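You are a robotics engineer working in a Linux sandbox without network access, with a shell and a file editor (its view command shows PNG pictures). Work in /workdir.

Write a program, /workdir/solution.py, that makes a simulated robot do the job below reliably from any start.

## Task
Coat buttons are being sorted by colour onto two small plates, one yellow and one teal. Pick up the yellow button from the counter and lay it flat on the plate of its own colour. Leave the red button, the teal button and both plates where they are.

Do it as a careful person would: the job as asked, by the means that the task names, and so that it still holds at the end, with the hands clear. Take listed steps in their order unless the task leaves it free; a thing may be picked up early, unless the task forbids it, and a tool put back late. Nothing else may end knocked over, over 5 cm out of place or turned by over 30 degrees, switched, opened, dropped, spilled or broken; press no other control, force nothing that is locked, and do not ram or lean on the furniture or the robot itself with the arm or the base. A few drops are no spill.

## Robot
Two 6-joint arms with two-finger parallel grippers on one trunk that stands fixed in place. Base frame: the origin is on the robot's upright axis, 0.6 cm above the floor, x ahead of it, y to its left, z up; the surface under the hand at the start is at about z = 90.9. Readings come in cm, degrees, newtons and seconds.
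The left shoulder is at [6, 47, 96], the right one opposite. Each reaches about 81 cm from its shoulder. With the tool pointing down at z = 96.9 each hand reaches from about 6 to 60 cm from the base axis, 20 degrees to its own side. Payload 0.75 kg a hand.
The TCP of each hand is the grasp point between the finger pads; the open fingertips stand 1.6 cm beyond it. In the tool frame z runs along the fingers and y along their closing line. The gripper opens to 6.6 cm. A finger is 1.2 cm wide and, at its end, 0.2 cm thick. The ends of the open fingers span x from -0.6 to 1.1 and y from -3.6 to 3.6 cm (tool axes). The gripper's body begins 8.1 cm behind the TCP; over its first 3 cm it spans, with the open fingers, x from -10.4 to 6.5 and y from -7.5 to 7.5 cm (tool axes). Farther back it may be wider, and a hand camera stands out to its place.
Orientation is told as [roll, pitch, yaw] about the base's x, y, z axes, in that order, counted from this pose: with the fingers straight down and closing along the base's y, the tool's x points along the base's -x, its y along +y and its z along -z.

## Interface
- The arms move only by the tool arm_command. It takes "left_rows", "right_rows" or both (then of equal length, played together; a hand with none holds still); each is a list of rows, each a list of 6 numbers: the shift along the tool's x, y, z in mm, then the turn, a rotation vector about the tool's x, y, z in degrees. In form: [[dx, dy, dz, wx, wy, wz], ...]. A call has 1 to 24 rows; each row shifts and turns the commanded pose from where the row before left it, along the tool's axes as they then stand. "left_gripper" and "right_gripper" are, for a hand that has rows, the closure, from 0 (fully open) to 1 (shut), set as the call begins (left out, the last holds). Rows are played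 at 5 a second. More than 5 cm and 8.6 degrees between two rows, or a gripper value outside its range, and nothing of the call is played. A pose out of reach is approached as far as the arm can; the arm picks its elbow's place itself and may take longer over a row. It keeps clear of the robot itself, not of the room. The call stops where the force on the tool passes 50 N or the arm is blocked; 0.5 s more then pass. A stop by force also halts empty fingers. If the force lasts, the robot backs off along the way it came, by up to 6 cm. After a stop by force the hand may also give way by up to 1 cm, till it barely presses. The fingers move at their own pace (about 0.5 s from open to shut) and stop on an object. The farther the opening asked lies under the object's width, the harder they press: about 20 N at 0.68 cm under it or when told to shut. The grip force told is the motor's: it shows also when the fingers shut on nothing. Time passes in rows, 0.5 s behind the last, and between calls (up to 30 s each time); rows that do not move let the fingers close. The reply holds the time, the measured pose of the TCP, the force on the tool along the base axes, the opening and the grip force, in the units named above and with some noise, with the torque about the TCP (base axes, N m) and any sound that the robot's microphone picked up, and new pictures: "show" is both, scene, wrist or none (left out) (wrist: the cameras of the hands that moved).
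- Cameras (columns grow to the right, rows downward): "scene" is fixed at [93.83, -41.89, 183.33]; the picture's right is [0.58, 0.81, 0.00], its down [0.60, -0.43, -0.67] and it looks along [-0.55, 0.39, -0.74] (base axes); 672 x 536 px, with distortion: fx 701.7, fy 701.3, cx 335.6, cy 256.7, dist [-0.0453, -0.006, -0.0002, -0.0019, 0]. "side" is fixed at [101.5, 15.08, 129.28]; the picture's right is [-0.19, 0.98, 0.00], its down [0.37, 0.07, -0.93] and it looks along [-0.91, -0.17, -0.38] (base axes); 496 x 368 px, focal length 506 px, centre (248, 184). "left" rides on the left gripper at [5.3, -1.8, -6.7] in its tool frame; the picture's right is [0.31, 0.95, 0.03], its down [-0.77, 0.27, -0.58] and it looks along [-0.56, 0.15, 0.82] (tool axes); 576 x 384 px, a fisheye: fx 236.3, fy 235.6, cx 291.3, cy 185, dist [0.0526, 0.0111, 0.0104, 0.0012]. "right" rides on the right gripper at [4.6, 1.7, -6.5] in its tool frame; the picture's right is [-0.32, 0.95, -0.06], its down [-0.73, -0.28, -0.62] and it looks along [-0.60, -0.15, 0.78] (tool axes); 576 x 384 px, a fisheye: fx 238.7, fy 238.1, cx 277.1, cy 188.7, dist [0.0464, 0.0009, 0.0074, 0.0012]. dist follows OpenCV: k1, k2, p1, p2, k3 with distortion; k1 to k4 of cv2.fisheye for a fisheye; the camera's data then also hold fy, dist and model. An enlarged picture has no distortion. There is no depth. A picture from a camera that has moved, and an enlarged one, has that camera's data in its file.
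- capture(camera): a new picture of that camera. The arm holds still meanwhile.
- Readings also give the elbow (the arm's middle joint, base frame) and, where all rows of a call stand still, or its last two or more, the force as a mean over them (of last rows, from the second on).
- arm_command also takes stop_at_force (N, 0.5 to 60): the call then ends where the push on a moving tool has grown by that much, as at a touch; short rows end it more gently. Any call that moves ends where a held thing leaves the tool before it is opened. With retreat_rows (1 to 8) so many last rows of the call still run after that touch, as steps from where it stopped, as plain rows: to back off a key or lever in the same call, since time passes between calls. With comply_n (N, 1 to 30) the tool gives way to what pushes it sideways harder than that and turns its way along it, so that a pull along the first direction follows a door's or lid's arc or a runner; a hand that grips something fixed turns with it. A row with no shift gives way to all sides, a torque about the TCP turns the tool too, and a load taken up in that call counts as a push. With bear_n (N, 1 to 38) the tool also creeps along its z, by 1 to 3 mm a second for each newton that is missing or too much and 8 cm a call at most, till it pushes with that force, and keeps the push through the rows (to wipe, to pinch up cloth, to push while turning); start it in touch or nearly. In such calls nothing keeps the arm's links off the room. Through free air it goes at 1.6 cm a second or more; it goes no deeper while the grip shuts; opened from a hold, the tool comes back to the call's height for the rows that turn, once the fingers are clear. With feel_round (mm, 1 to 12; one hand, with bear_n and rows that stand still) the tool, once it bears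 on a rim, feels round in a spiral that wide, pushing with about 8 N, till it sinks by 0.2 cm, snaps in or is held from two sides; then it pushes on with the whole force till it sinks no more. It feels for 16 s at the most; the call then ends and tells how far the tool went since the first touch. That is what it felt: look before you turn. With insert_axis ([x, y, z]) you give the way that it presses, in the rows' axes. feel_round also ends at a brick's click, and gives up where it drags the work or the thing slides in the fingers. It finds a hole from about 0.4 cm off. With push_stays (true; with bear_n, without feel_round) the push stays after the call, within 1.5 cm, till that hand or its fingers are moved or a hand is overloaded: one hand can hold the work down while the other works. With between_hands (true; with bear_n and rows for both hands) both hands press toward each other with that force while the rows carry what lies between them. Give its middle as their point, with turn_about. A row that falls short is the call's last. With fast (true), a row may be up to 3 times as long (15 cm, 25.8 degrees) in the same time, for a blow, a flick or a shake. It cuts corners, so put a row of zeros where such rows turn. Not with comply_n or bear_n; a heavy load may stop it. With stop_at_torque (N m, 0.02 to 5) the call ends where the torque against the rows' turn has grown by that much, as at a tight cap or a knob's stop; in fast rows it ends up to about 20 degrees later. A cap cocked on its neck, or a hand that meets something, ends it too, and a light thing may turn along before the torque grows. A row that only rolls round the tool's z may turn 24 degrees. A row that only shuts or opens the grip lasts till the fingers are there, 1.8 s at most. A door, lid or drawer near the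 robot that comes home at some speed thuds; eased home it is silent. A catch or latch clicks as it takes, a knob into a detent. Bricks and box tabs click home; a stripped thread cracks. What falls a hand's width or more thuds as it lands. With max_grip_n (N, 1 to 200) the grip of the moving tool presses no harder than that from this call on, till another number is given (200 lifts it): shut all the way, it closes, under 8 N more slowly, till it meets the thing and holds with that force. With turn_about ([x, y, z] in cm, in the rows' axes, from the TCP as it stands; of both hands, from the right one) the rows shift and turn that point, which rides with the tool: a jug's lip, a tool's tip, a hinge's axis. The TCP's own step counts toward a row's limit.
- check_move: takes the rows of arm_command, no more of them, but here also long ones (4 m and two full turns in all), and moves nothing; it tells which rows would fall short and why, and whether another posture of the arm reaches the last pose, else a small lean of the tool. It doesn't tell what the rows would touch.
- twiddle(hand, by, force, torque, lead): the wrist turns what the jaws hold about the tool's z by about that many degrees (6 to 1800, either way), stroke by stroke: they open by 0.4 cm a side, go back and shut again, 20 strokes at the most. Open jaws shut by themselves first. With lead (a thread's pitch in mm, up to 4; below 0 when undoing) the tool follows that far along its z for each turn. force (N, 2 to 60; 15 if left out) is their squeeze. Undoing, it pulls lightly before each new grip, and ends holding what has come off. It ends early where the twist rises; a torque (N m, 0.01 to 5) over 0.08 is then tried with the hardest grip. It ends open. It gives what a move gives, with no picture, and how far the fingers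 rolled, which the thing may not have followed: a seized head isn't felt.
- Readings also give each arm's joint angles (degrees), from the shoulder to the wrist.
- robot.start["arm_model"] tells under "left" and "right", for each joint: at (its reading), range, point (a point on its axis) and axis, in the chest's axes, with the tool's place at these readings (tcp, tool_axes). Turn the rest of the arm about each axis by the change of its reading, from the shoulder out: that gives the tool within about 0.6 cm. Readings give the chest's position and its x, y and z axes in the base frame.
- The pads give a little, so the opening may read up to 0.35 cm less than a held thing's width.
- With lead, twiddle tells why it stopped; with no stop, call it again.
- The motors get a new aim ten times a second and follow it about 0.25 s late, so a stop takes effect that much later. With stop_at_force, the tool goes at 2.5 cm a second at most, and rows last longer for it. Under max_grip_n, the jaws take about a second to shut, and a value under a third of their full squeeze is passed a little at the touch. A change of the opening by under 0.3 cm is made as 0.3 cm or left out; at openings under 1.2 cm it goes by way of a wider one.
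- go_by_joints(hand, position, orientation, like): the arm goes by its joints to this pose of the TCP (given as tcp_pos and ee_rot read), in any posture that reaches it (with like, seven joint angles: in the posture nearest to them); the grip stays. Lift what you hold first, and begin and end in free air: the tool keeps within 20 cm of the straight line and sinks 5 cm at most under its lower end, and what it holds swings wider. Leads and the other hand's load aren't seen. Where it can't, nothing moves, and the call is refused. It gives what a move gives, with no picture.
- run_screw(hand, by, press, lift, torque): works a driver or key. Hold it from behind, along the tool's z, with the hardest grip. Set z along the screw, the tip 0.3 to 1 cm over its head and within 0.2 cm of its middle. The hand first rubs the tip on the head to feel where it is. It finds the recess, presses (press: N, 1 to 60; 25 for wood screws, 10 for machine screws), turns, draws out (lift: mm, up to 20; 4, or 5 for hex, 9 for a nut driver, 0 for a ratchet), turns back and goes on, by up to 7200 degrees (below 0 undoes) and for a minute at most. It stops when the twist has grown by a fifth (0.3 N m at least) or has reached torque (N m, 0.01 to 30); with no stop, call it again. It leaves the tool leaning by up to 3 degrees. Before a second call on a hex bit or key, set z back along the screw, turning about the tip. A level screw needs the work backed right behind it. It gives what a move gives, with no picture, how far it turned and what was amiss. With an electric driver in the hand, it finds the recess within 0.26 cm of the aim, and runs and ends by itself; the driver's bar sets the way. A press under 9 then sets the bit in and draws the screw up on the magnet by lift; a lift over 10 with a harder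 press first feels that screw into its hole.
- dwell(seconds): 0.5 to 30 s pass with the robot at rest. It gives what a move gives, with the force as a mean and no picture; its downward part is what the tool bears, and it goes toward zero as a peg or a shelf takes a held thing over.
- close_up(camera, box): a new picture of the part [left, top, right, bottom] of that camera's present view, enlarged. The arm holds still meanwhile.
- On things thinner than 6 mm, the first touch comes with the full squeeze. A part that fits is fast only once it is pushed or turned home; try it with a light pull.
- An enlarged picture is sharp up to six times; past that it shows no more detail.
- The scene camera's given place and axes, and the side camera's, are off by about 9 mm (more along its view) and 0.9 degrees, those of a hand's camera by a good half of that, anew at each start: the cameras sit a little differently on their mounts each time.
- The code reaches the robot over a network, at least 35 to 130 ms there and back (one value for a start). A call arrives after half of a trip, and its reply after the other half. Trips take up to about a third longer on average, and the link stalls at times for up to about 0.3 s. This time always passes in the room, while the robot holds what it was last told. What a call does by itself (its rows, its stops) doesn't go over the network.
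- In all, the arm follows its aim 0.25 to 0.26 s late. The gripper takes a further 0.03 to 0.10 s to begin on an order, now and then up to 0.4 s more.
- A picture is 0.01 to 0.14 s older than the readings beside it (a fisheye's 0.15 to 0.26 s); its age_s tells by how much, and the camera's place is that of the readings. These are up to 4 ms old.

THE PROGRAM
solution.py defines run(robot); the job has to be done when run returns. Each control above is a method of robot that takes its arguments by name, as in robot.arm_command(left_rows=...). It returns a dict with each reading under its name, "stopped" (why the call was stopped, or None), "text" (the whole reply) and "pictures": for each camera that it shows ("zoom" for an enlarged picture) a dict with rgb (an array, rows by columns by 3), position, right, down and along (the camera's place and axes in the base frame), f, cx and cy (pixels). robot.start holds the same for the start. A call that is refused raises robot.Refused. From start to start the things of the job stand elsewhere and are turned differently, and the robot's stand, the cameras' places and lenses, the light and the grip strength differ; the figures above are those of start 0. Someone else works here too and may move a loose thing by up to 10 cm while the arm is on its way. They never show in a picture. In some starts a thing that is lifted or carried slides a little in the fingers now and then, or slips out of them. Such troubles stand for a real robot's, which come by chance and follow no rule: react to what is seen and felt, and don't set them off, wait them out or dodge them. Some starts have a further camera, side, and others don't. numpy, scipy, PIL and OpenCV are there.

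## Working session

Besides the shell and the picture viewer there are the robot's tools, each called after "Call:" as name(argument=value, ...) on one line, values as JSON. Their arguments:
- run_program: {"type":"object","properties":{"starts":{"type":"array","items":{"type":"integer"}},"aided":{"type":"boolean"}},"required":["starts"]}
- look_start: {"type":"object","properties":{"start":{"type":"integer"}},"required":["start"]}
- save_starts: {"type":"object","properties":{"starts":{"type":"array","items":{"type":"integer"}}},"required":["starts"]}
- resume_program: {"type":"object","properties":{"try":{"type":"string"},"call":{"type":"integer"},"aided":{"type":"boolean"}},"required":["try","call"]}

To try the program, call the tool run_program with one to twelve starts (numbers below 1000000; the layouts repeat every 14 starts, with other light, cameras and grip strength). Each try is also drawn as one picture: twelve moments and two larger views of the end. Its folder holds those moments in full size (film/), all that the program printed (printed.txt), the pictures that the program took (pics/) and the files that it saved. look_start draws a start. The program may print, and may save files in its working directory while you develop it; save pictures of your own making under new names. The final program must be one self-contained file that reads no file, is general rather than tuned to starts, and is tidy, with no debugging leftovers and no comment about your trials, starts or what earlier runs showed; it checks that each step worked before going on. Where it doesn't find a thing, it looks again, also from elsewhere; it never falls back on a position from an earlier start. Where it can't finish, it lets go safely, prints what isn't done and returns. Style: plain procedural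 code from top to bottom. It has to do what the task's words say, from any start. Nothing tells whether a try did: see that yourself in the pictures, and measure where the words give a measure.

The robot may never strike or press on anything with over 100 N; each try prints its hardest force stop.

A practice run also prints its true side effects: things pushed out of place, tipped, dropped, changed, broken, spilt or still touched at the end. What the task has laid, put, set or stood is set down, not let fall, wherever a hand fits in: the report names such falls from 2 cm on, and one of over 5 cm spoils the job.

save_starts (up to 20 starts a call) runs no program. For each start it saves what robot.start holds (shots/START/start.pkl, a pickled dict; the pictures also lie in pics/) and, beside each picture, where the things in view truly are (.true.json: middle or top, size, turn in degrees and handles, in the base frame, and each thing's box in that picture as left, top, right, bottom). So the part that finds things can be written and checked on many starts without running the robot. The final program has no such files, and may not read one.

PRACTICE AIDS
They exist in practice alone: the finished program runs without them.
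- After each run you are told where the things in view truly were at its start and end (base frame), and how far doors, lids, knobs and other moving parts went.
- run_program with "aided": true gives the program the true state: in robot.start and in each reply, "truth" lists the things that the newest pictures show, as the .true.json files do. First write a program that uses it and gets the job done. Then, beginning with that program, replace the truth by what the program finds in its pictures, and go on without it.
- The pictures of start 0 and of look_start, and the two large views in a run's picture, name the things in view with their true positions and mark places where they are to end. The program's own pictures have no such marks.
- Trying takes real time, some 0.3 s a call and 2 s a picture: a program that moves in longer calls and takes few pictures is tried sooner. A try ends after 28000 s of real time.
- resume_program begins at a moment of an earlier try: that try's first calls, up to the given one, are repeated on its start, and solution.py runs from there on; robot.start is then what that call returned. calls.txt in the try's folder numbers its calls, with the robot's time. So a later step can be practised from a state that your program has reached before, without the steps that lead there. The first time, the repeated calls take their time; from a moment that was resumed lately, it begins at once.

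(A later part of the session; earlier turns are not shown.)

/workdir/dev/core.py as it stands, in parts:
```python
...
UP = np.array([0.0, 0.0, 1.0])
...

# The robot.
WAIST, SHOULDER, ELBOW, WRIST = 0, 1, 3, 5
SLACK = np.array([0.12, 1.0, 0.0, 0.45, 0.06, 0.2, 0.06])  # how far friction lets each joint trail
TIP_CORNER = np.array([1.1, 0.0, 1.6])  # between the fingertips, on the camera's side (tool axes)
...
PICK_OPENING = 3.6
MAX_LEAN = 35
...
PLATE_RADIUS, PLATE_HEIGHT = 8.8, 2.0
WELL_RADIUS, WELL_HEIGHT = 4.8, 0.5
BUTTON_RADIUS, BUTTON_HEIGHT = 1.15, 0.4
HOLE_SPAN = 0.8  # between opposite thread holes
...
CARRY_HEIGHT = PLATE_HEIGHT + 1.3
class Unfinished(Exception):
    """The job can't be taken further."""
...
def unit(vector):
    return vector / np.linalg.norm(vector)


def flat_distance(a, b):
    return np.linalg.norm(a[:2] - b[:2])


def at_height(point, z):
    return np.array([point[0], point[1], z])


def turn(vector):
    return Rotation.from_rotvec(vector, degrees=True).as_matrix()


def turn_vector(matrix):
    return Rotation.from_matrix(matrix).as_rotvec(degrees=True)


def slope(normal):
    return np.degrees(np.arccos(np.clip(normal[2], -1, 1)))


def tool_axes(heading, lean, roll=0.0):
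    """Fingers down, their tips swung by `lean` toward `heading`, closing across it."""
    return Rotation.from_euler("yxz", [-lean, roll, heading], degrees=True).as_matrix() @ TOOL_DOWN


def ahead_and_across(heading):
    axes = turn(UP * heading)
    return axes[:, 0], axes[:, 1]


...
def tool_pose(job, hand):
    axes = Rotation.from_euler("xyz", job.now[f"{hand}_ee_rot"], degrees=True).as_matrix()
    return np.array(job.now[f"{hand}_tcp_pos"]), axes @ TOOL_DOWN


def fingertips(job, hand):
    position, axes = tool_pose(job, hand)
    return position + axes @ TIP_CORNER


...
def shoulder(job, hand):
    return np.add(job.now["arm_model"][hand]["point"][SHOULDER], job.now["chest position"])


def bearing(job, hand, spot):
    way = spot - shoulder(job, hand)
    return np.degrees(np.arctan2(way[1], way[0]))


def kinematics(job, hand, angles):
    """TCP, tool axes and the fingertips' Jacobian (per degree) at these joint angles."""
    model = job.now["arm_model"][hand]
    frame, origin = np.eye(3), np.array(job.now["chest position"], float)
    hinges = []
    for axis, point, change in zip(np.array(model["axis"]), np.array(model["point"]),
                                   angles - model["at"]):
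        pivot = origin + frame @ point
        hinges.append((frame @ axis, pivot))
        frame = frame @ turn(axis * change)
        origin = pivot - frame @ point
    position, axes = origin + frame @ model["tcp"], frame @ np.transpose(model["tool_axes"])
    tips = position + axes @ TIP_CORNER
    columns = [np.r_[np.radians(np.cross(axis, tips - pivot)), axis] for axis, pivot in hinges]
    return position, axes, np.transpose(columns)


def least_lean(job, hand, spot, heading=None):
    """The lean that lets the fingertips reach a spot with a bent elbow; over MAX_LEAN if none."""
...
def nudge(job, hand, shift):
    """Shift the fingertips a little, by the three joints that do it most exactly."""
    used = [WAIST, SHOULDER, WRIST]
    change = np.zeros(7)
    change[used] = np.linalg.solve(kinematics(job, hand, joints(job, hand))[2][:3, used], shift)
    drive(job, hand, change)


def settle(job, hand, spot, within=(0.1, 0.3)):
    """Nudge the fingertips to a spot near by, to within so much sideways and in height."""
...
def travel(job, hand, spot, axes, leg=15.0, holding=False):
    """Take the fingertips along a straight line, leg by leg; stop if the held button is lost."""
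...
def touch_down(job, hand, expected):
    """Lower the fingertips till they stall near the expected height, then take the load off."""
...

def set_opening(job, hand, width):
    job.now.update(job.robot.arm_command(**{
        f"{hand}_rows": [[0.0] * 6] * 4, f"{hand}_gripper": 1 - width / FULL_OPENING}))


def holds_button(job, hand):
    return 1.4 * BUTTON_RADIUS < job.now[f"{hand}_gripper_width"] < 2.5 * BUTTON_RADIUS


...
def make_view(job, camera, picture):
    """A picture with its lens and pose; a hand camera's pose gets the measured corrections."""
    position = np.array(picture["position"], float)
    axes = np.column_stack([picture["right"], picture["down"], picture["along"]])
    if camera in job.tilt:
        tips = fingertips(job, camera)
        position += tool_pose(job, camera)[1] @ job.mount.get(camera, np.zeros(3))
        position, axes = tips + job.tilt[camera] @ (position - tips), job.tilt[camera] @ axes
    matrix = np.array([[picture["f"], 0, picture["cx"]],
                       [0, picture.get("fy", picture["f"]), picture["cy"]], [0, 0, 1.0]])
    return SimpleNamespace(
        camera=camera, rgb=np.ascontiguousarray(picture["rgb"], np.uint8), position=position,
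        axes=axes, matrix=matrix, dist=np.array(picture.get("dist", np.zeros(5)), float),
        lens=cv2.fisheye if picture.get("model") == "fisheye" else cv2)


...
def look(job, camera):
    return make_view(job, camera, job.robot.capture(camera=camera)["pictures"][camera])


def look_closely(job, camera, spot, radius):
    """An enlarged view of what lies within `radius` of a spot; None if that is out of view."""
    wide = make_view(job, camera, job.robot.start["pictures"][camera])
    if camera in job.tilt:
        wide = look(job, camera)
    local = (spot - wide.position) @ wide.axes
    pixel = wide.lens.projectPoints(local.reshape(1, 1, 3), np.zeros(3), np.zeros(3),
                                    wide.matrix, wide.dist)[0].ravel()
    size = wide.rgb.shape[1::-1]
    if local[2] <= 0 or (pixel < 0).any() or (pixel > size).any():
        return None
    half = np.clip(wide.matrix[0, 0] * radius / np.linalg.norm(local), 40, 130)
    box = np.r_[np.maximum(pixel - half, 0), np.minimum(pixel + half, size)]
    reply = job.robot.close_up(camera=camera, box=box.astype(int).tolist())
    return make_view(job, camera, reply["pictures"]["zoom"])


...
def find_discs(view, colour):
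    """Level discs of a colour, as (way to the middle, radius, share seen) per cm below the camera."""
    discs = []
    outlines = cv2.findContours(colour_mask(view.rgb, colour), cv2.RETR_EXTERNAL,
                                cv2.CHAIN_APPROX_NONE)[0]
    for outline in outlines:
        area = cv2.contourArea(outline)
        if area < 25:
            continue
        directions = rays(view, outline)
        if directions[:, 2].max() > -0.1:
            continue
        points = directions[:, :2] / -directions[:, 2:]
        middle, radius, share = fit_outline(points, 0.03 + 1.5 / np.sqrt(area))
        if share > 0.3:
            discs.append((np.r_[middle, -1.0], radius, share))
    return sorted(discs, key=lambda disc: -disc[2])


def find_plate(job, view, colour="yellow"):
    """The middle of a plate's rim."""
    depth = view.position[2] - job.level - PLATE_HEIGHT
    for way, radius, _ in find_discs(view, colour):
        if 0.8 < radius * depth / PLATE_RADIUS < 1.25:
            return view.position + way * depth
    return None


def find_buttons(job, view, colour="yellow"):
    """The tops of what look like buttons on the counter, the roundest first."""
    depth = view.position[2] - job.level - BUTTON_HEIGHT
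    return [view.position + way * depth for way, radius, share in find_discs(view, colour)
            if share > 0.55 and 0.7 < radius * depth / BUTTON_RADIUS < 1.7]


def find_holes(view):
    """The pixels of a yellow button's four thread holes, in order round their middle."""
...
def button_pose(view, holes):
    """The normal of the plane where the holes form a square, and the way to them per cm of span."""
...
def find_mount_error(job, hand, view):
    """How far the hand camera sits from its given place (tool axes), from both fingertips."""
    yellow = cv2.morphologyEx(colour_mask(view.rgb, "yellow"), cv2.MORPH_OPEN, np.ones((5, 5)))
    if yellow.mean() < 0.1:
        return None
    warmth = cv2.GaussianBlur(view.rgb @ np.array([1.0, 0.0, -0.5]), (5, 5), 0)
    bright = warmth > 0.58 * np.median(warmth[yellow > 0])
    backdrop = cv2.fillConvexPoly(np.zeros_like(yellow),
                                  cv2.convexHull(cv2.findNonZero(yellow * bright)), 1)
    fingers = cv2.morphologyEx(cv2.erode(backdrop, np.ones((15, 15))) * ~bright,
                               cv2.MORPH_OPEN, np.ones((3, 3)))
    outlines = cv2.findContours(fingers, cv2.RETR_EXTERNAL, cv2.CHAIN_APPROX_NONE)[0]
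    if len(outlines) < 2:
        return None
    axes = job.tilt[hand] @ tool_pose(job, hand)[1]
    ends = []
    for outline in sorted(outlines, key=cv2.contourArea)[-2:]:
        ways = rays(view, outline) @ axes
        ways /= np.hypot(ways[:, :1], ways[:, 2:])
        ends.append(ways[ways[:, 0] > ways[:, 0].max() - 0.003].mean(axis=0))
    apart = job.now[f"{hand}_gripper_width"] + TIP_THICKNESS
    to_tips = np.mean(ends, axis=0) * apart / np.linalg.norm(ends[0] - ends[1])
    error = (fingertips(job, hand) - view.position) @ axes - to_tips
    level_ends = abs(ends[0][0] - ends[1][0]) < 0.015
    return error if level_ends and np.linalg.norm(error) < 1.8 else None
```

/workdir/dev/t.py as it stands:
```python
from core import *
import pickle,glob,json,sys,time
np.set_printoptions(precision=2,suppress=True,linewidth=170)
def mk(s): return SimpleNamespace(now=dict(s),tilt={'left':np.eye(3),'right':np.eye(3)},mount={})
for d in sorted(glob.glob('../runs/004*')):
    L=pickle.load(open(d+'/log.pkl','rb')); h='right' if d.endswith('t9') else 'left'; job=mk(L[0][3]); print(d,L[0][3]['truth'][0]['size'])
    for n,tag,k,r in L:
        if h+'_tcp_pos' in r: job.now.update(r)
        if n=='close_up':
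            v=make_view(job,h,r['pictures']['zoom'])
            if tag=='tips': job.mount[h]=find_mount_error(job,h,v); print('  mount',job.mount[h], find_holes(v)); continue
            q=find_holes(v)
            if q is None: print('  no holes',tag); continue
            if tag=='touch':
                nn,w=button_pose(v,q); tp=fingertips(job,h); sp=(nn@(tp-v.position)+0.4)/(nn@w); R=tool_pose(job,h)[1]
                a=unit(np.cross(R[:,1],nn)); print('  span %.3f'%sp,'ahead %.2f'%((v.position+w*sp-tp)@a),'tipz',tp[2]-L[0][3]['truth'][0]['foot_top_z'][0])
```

View /workdir/pics/a.png

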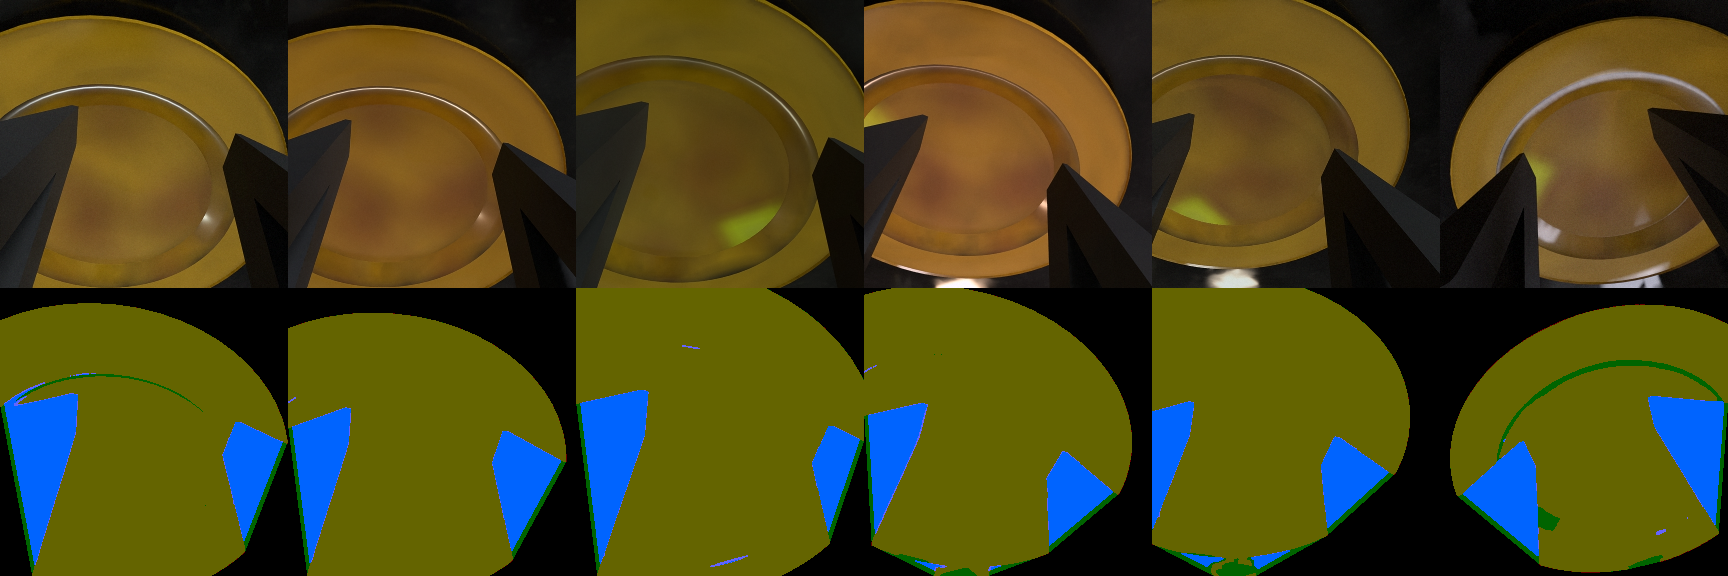

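```bash
cd /workdir/dev; python3 - <<'E'
s=open('core.py').read()
def rep(a,b):
    global s
    assert s.count(a)==1,a
    s=s.replace(a,b)
rep("bright = warmth > 0.58 *","bright = warmth > 0.5 *")
rep("""cv2.MORPH_OPEN, np.ones((3, 3)))""","""cv2.MORPH_OPEN, np.ones((5, 5)))""")
rep("np.linalg.norm(error) < 1.8","np.linalg.norm(error) < 2.5")
rep('''    return 1.4 * BUTTON_RADIUS < job.now[f"{hand}_gripper_width"] < 2.5 * BUTTON_RADIUS
''','''    return opening(job, hand) > 0.15 and job.now[f"{hand}_grasp_force"] > 3


def hover(job, hand, spot):
    """Bring the fingertips to a spot in free air, rising clear of the plates first."""
    rise = job.level + 5 - fingertips(job, hand)[2]
    if rise > 1:
        nudge(job, hand, UP * rise)
    travel(job, hand, spot, tool_axes(bearing(job, hand, spot), least_lean(job, hand, spot)))


def park(job, hand):
    """Draw a hand back toward its own shoulder, out of the other's way and the cameras' view."""
    home = shoulder(job, hand)
    hover(job, hand, home + [20, -14 * np.sign(home[1]), 19])
''')
rep('''def set_opening(''','''def opening(job, hand):
    return job.now[f"{hand}_gripper_width"]


def set_opening(''')
rep('''job.now[f"{hand}_gripper_width"] + TIP''','opening(job, hand) + TIP')
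rep('''def kinematics(''','''def short_of(job, hand, spot, distance):
    """The spot, drawn in toward the hand's shoulder."""
    return spot - distance * ahead_and_across(bearing(job, hand, spot))[0]


def in_workspace(job, spot):
    ways = [spot - shoulder(job, hand) for hand in HANDS]
    return any(way[0] > 12 and abs(way[2]) < 12 and np.linalg.norm(way) < 80 for way in ways)


def kinematics(''')
rep("# The robot.\n",'# The robot.\nHANDS = ("left", "right")\n')
s=s.replace("if camera in job.tilt:","if camera in HANDS:")
rep("    for outline in outlines:\n        area","    for outline in sorted(outlines, key=cv2.contourArea, reverse=True):\n        area")
rep("    return sorted(discs, key=lambda disc: -disc[2])","    return discs")
rep('''        if 0.8 < radius * depth / PLATE_RADIUS < 1.25:
            return view.position + way * depth
''','''        middle = view.position + way * depth
        if 0.8 < radius * depth / PLATE_RADIUS < 1.25 and in_workspace(job, middle):
            return middle
''')
rep('''    """The tops of what look like buttons on the counter, the roundest first."""
    depth = view.position[2] - job.level - BUTTON_HEIGHT
    return [view.position + way * depth for way, radius, share in find_discs(view, colour)
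            if share > 0.55 and 0.7 < radius * depth / BUTTON_RADIUS < 1.7]
''','''    """The tops of what look like buttons on the counter, the nearest to the plate first."""
    depth = view.position[2] - job.level - BUTTON_HEIGHT
    spots = [view.position + way * depth for way, radius, share in find_discs(view, colour)
             if share > 0.5 and 0.7 < radius * depth / BUTTON_RADIUS < 1.7]
    return sorted((spot for spot in spots if in_workspace(job, spot)),
                  key=lambda spot: flat_distance(spot, job.plate))
''')
rep('''def look_closely(job, camera, spot, radius):
    """An enlarged view of what lies within `radius` of a spot; None if that is out of view."""
    wide = make_view(job, camera, job.robot.start["pictures"][camera])
    if camera in HANDS:
        wide = look(job, camera)
''','''def look_closely(job, wide, spot, radius):
    """Enlarge what lies within `radius` of a spot in a wide view; None if it is out of view."""
''')
rep('''close_up(camera=camera, box=box.astype(int).tolist())
    return make_view(job, camera,''','''close_up(camera=wide.camera, box=box.astype(int).tolist())
    return make_view(job, wide.camera,''')
s+='''

def sight_button(job, wide, spot, radius):
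    """Look closely near a spot for the yellow button; gives what button_pose gives, or None."""
    close = look_closely(job, wide, spot, radius)
    holes = None if close is None else find_holes(close)
    return None if holes is None else button_pose(close, holes)


# ---------------------------------------------------------------- finding the things

def cameras(job):
    """The working hand's camera first, then the fixed ones, then the rest."""
    order = [job.hand, "scene", "side", *HANDS]
    return [camera for camera in dict.fromkeys(order) if camera in job.robot.start["pictures"]]


def range_plate(job, view):
    """Set the yellow plate's place and the counter's height from how large the plate looks."""
    for way, radius, share in find_discs(view, "yellow"):
        middle = view.position + way * PLATE_RADIUS / radius
        if share > 0.45 and in_workspace(job, middle):
            job.plate, job.level = middle, middle[2] - PLATE_HEIGHT
            return True
    return False


def survey(job):
    for hand in (None, *HANDS):
        if hand:
            park(job, hand)
        if any(range_plate(job, look(job, camera)) for camera in cameras(job)):
            return
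    raise Unfinished("the yellow plate was not found")


def update_plate(job, view):
    middle = find_plate(job, view)
    if middle is not None:
        job.plate = middle
    return middle is not None


def spot_button(job, view):
    """Where this view shows the yellow button, on the counter or on its plate; else None."""
    for spot in find_buttons(job, view)[:3]:
        if sight_button(job, view, spot, 3):
            return spot
    sighting = update_plate(job, view) and sight_button(job, view, job.plate, PLATE_RADIUS + 1)
    if sighting:
        way = sighting[1]
        return view.position + way * (job.plate[2] - 0.5 - view.position[2]) / way[2]
    return None


def search_button(job):
    """Look with every camera, and again with the hands elsewhere, till the button is found."""
    moves = [(None, None)]
    for hand in sorted(HANDS, key=lambda hand: hand != job.hand):
        moves.append((hand, None))
    for hand in sorted(HANDS, key=lambda hand: flat_distance(shoulder(job, hand), job.plate)):
        beyond = max(flat_distance(shoulder(job, hand), job.plate) - 58, 0)
        moves += [(hand, short_of(job, hand, job.plate, beyond + back) + 14 * UP)
                  for back in (18, 2)] + [(hand, None)]
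    for hand, lookout in moves:
        if lookout is not None:
            hover(job, hand, lookout)
        elif hand:
            park(job, hand)
        for camera in cameras(job):
            job.button = spot_button(job, look(job, camera))
            if job.button is not None:
                return
    raise Unfinished("the yellow button was not found")


# ---------------------------------------------------------------- the steps of the job

def choose_hand(job):
    """Take the hand that reaches button and plate most upright, and park the other."""
    def strain(hand):
        leans = least_lean(job, hand, job.button), least_lean(job, hand, job.plate) - 12
        return max(leans) - 4 * (hand == job.hand)

    job.hand, other = sorted(HANDS, key=strain)
    if flat_distance(fingertips(job, other), shoulder(job, other)) > 27:
        park(job, other)


def calibrate(job, hand):
    """Show the fingertips to the hand's camera against the yellow plate."""
    set_opening(job, hand, 3.0)
    for height in (12, 9, 7, 8, 6):
        lean = least_lean(job, hand, short_of(job, hand, job.plate, height - 3) + height * UP)
        back = (height - PLATE_HEIGHT) * np.tan(np.radians(28 + min(lean, 20)))
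        hover(job, hand, at_height(short_of(job, hand, job.plate, back), job.level + height))
        wide = look(job, hand)
        if not range_plate(job, wide):
            survey(job)
            continue
        error = find_mount_error(job, hand, look_closely(job, wide, fingertips(job, hand), 3.6))
        if error is not None:
            job.mount[hand] = error
            return
    job.mount[hand] = np.zeros(3)


def measure_button(job, hand, radius, touching=False):
    """Set the button's place and normal from the hand's camera; False if it isn't there.

    A button on the counter lies level, so it also shows how the hand is truly tilted,
    and, with the fingertips touching beside it, how large it truly is.
    """
    wide = look(job, hand)
    sighting = sight_button(job, wide, job.button, radius)
    if not sighting:
        return False
    normal, way = sighting
    tips = fingertips(job, hand)
    spot = wide.position + way * job.hole_span
    job.on_counter = (flat_distance(spot, job.plate) > PLATE_RADIUS + 2 or
                      any(flat_distance(spot, disc) < 2 for disc in find_buttons(job, wide)))
    if job.on_counter:
        span = (normal @ (tips - wide.position) + BUTTON_HEIGHT) / (normal @ way)
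        if touching and abs(span / HOLE_SPAN - 1) < 0.12:
            job.hole_span = span
        levelling = turn(np.degrees(np.cross(normal, UP)))
        job.tilt[hand] = levelling @ job.tilt[hand]
        spot, normal = tips + levelling @ (wide.position + way * job.hole_span - tips), UP
        job.level = spot[2] - BUTTON_HEIGHT
    job.button, job.button_normal = spot, normal
    return True


def find_neighbours(job, hand):
    """What the fingers must keep off, as (middle, radius)."""
    view = look(job, hand)
    update_plate(job, view)
    plates = [job.plate, find_plate(job, view, "teal")]
    return ([(plate, PLATE_RADIUS) for plate in plates if plate is not None] +
            [(button, BUTTON_RADIUS) for button in find_buttons(job, view, "red")])


def plan_grip(job, hand):
    """The heading and lean that keep the hand upright and the fingers off their neighbours."""
    neighbours = find_neighbours(job, hand)
    place_lean = least_lean(job, hand, place_spot(job, hand))
    options = []
    for twist in range(-75, 76, 15):
        heading = bearing(job, hand, job.button) + twist
        lean = max(least_lean(job, hand, job.button, heading), place_lean - 12)
        ahead, across = ahead_and_across(heading)
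        if job.on_counter:
            fingers = [job.button + side * (PICK_OPENING / 2 + 0.2 * rise) * across
                       - rise * np.tan(np.radians(lean)) * ahead
                       for side in (-1, 1) for rise in (0, PLATE_HEIGHT)]
            crowding = max(0, *(radius + 1.2 - flat_distance(finger, middle)
                                for finger in fingers for middle, radius in neighbours))
        else:
            crowding = abs(across @ (job.button - job.plate)) / PLATE_RADIUS
        if lean <= MAX_LEAN:
            options.append((lean + 0.1 * abs(twist) + 40 * crowding, heading, lean))
    if not options:
        raise Unfinished("the yellow button is out of reach")
    return min(options)[1:]


def level_axes(job, hand, heading, lean, normal=UP):
    """The tool axes to ask for so that both fingertips truly stand equally high over a surface."""
    normal = job.tilt[hand].T @ normal
    roll = -np.degrees(np.arctan2(normal @ ahead_and_across(heading)[1], normal[2]))
    return tool_axes(heading, lean, np.clip(roll, -15, 15))


def grip_spot(job, hand):
    """Where the fingertips' corner goes so that the pads' lowest part meets the button's middle."""
    axes = job.tilt[hand] @ tool_pose(job, hand)[1]
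    lean = max(-axes[:, 0] @ job.button_normal, 0.01)
    ahead = unit(np.cross(axes[:, 1], UP))
    return job.button - BUTTON_HEIGHT * job.button_normal - min(0.45, 0.1 / lean) * ahead


def straddle_button(job, hand):
    """Stand the open fingertips on either side of the button; False if that did not work."""
    hover(job, hand, at_height(short_of(job, hand, job.button, 1.5), job.level + 7))
    set_opening(job, hand, PICK_OPENING)
    if not measure_button(job, hand, 6):
        return False
    heading, lean = plan_grip(job, hand)
    ahead, across = ahead_and_across(heading)
    travel(job, hand, job.button + 3.3 * UP - 0.4 * ahead,
           level_axes(job, hand, heading, lean + 4, job.button_normal))
    planned = job.button
    if not measure_button(job, hand, 2.5):
        return False
    for _ in range(4):
        if flat_distance(job.button, planned) > 2:
            return False
        spot = grip_spot(job, hand)
        settle(job, hand, spot + 1.2 * UP)
        touched = touch_down(job, hand, spot[2])
        if not touched or not measure_button(job, hand, 2.2, touching=True):
            return False
        miss = grip_spot(job, hand) - fingertips(job, hand)
        if abs(miss @ ahead) < 0.2 and abs(miss @ across) < 0.35 and abs(miss[2]) < 0.6:
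            return True
        nudge(job, hand, 1.4 * UP)
    return False


def pick_up(job, hand):
    if not straddle_button(job, hand):
        return False
    job.grip_lean = np.degrees(np.arcsin(-tool_pose(job, hand)[1][2, 0]))
    set_opening(job, hand, 0.0)
    if opening(job, hand) < 2 * BUTTON_RADIUS * job.hole_span / HOLE_SPAN - 0.5:
        set_opening(job, hand, PICK_OPENING)
        return False
    settle(job, hand, at_height(fingertips(job, hand), job.level + CARRY_HEIGHT), (1.0, 0.3))
    return holds_button(job, hand)


def place_spot(job, hand):
    """The middle of the plate's well, or a little short of it at a long reach."""
    middle = at_height(job.plate, job.level + WELL_HEIGHT)
    short = np.clip((least_lean(job, hand, middle) - 18) / 5, 0, 1.8)
    return short_of(job, hand, middle, 0.4 + short)


def lay_down(job, hand):
    """Carry the button low to the plate, set it down there and let go, unless it slips out."""
    for _ in range(4):
        if not any(update_plate(job, look(job, camera)) for camera in cameras(job)):
            travel(job, hand, short_of(job, hand, fingertips(job, hand), 4),
                   tool_pose(job, hand)[1], holding=True)
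            continue
        spot = place_spot(job, hand)
        if flat_distance(spot, fingertips(job, hand)) < 0.8:
            set_down(job, hand, spot[2])
            return
        if least_lean(job, hand, spot) > MAX_LEAN:
            set_down(job, hand, job.level)
            return
        above = at_height(spot, job.level + CARRY_HEIGHT)
        lean = max(least_lean(job, hand, above), job.grip_lean + 3)
        travel(job, hand, above, level_axes(job, hand, bearing(job, hand, spot), lean),
               leg=6.0, holding=True)
        if not holds_button(job, hand):
            return
    raise Unfinished("the hand could not be brought over the yellow plate")


def set_down(job, hand, height):
    touch_down(job, hand, height)
    set_opening(job, hand, 2 * BUTTON_RADIUS + 0.7)
    nudge(job, hand, 4 * UP)


def lies_in_well(job, hand):
    """From well above, with the hand clear: does the button lie flat on the plate's floor?"""
    hover(job, hand, short_of(job, hand, place_spot(job, hand), 5) + 11 * UP)
    wide = look(job, hand)
    update_plate(job, wide)
    sighting = sight_button(job, wide, job.plate - UP, WELL_RADIUS + 1)
    if not sighting:
        return False
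    normal, way = sighting
    spot = wide.position + way * job.hole_span
    return slope(normal) < 5 and flat_distance(spot, job.plate) < WELL_RADIUS - 0.7


def run(robot):
    job = SimpleNamespace(
        robot=robot, now=dict(robot.start), hand=None, mount={}, hole_span=HOLE_SPAN,
        lag={hand: np.zeros(7) for hand in HANDS}, tilt={hand: np.eye(3) for hand in HANDS})
    job.level = min(fingertips(job, hand)[2] for hand in HANDS) - 10
    try:
        survey(job)
        for _ in range(8):
            search_button(job)
            choose_hand(job)
            if job.hand not in job.mount:
                calibrate(job, job.hand)
            if not pick_up(job, job.hand):
                continue
            lay_down(job, job.hand)
            if lies_in_well(job, job.hand):
                print("The yellow button lies flat on the yellow plate.")
                return
        raise Unfinished("the attempts are used up")
    except (Unfinished, robot.Refused) as reason:
        print(f"Not done: the yellow button is not laid on the yellow plate ({reason}).")
        if job.hand:
            if holds_button(job, job.hand):
                set_down(job, job.hand, job.level)
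            nudge(job, job.hand, 6 * UP)
'''
open('core.py','w').write(s)
E
cat > tail.py <<'E'


# ======== development logging (not part of the final program)
import pickle as _pk, traceback as _tb, sys as _sys
np.set_printoptions(precision=2,suppress=True,linewidth=200)
_LOG=[]; _F=[None]; _J=[None]
def _say(*a): print(*a,file=_F[0],flush=True)
class _Rec:
    def __init__(s,r): s.r=r; s.start=r.start; s.Refused=r.Refused; _LOG.append(('start','',{},r.start))
    def __getattr__(s,n):
        def f(**k):
            r=getattr(s.r,n)(**k); st=[x.name for x in _tb.extract_stack() if x.name not in('f','w','drive','nudge','look','look_closely','<genexpr>')]; tag=st[-1]
            _LOG.append((n,'/'.join(st[-2:]),k,r))
            if n=='arm_command':
                h='left' if 'left_rows' in k else 'right'; j=SimpleNamespace(now=r)
                _say('   .%3d %-11s'%(len(_LOG)-1,tag),h[0],'t%.0f'%r['t'],fingertips(j,h),r[h+'_ee_rot'],'Fz',r[h+'_ft_force'][2],'w',r[h+'_gripper_width'],r[h+'_grasp_force'],r['stopped'] or '',r.get('sound',''))
            return r
        return f
def _wrap(n):
    g=globals()[n]
    def w(job,*a,**k):
        _J[0]=job; r=g(job,*a,**k); x=''
        if n=='measure_button' and r: x='btn %s miss %s tilt %s span %.3f ctr %s'%(job.button,grip_spot(job,job.hand)-fingertips(job,job.hand),turn_vector(job.tilt[job.hand]),job.hole_span,job.on_counter)+' roll %.1f'%np.degrees((job.tilt[job.hand]@tool_pose(job,job.hand)[1])[2,1])
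        if n in('range_plate','update_plate'): x='%s %s'%(a[0].camera,getattr(job,'plate',None))
        if n=='spot_button': x=a[0].camera
        if n=='touch_down': x='expected %.2f got %.2f'%(a[1],fingertips(job,a[0])[2])
        if n=='choose_hand': x=job.hand
        _say('%3d'%(len(_LOG)-1),n,r,x); return r
    globals()[n]=w
for _n in 'range_plate update_plate spot_button choose_hand find_mount_error measure_button plan_grip touch_down pick_up lay_down lies_in_well'.split(): _wrap(_n)
_run=globals().get('experiment',run)
def run(robot):
    _F[0]=open('log.txt','w')
    try: _run(_Rec(robot))
    finally: _pk.dump(_LOG,open('log.pkl','wb'))
E
cat core.py tail.py > ../solution.py; python3 -c "import sys; sys.path.insert(0,'..'); import solution"; python3 t.py
```

```text
../runs/004_start1 [2.3, 2.3, 0.4]
  mount [-0.84 -0.    0.74] None
  span 0.787 ahead 1.10 tipz 0.06358413810821162
../runs/004_start12 [2.3, 2.3, 0.4]
  mount [-0.34  0.25  0.71] None
  span 0.775 ahead 0.83 tipz 0.3411178748720687
../runs/004_start3 [2.3, 2.3, 0.4]
  mount [-0.94 -0.08  1.07] None
  span 0.835 ahead 0.71 tipz 0.057044491461496705
../runs/004_start6 [2.3, 2.3, 0.4]
  mount [0.15 0.38 0.03] None
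  span 0.808 ahead 0.40 tipz 0.024231409488507438
../runs/004_start7 [2.4, 2.4, 0.4]
  mount [-0.24  0.85  0.4 ] None
  span 0.816 ahead -0.24 tipz 0.1554061261763735
../runs/004_start9 [2.4, 2.4, 0.4]
  mount [ 0.5  -0.24 -0.8 ] None
  no holes hover
  span 0.808 ahead 0.40 tipz -0.09714080764369726
  no holes held
  no holes above
  no holes placed
```

Call:
run_program(starts=[7,9,6])

```text
start 7: the program ran to its end; ended at 102 s after 93 calls; force stops 0; side effects: none; picture: runs/005_start7/film.png
truly, at the start (base frame, cm): coat button middle [34.5, 12.6, 92.7], turned 38.0 degrees; used plate middle [50.2, 12.4, 93.5], turned 5.0 degrees; small plate middle [50.4, 39.5, 93.5], turned 96.0 degrees; coat button middle [50.4, 39.5, 93.2], turned 96.0 degrees; slow cooker dial middle [28.7, 57.1, 98.4], turned to 0.0 degrees (shut 0.0, open 150.0); slow cooker lid middle [42.2, 63.7, 113.1], turned -64.0 degrees; slow cooker middle [42.1, 63.7, 101.8], turned -64.0 degrees; dishwasher program dial middle [26.7, 24.0, 81.2], turned to 0.0 degrees (shut 0.0, open 240.0); coat button middle [40.3, 3.2, 92.7], turned 96.0 degrees
truly, at the end (base frame, cm): coat button middle [49.9, 12.4, 93.2], turned 42.0 degrees; used plate middle [50.2, 12.4, 93.5], turned 5.0 degrees; coat button middle [40.3, 3.2, 92.7], turned 96.0 degrees; small plate middle [50.4, 39.5, 93.5], turned 96.0 degrees; coat button middle [50.4, 39.5, 93.2], turned 96.0 degrees; dishwasher program dial middle [26.7, 24.0, 81.2], turned to 0.0 degrees (shut 0.0, open 240.0); dishwasher start button middle [30.7, -3.7, 80.6], slid to -0.0 (shut 0.0, open 0.2); dish soap bottle middle [74.6, -16.5, 107.0], turned -116.0 degrees; lid middle [74.6, -16.5, 120.7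], turned -116.0 degrees
truly, parts that move: slow cooker dial turns from 0 (shut) to 150 (open) degrees: 0 at the start, 0 to 0 on the way, 0 at the end; dishwasher program dial turns from 0 (shut) to 240 (open) degrees: 0 at the start, 0 to 0 on the way, 0 at the end; dishwasher start button slides from 0 (shut) to 2 (open) mm: -0 at the start, -0 to -0 on the way, -0 at the end
The yellow button lies flat on the yellow plate.

start 9: the program ran to its end; ended at 144 s after 126 calls; force stops 0; side effects: none; picture: runs/005_start9/film.png
truly, at the start (base frame, cm): coat button middle [36.0, 10.1, 92.6], turned -38.0 degrees; used plate middle [49.3, -5.5, 93.4], turned -1.0 degrees; coat button middle [37.9, -13.3, 92.6], turned 87.0 degrees; small plate middle [53.5, 21.0, 93.4], turned 87.0 degrees; coat button middle [53.5, 21.0, 93.1], turned 87.0 degrees; slow cooker dial middle [34.8, 41.7, 98.4], turned to 0.0 degrees (shut 0.0, open 150.0); slow cooker lid middle [49.1, 46.2, 113.0], turned -73.0 degrees; slow cooker middle [49.1, 46.2, 101.7], turned -73.0 degrees
truly, at the end (base frame, cm): coat button middle [48.8, -5.8, 93.1], turned -57.0 degrees; used plate middle [49.3, -5.5, 93.4], turned -1.0 degrees; coat button middle [37.9, -13.3, 92.6], turned 87.0 degrees; slow cooker dial middle [34.8, 41.7, 98.4], turned to 0.0 degrees (shut 0.0, open 150.0); slow cooker lid middle [49.1, 46.2, 113.0], turned -73.0 degrees; slow cooker middle [49.1, 46.2, 101.7], turned -73.0 degrees; small plate middle [53.5, 21.0, 93.4], turned 87.0 degrees; coat button middle [53.5, 21.0, 93.1], turned 87.0 degrees; dish soap bottle middle [72.4, -40.2, 107.0], turned -69.0 degrees
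truly, parts that move: slow cooker dial turns from 0 (shut) to 150 (open) degrees: 0 at the start, 0 to 0 on the way, 0 at the end
The yellow button lies flat on the yellow plate.

start 6: the program ran to its end; ended at 67 s after 63 calls; force stops 0; side effects: coat button was let fall 3 cm into its place; picture: runs/005_start6/film.png
truly, at the start (base frame, cm): coat button middle [38.7, -2.7, 92.4], turned 149.0 degrees; used plate middle [50.4, 1.8, 93.2], turned -86.0 degrees; coat button middle [41.7, -9.2, 92.4], turned 91.0 degrees; dishwasher program dial middle [30.1, 12.8, 80.9], turned to 0.0 degrees (shut 0.0, open 240.0); small plate middle [55.1, 26.0, 93.2], turned 91.0 degrees; coat button middle [55.1, 26.0, 92.9], turned 91.0 degrees; slow cooker dial middle [35.2, 45.6, 98.2], turned to 0.0 degrees (shut 0.0, open 150.0)
truly, at the end (base frame, cm): coat button middle [50.9, 1.2, 92.9], turned 156.0 degrees; used plate middle [50.4, 1.8, 93.2], turned -86.0 degrees; coat button middle [41.7, -9.2, 92.4], turned 91.0 degrees; small plate middle [55.1, 26.0, 93.2], turned 91.0 degrees; coat button middle [55.1, 26.0, 92.9], turned 91.0 degrees; dishwasher program dial middle [30.1, 12.8, 80.9], turned to 0.0 degrees (shut 0.0, open 240.0); slow cooker dial middle [35.2, 45.6, 98.2], turned to 0.0 degrees (shut 0.0, open 150.0)
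truly, parts that move: dishwasher program dial turns from 0 (shut) to 240 (open) degrees: 0 at the start, 0 to 0 on the way, 0 at the end; slow cooker dial turns from 0 (shut) to 150 (open) degrees: 0 at the start, 0 to 0 on the way, 0 at the end
The yellow button lies flat on the yellow plate.
```

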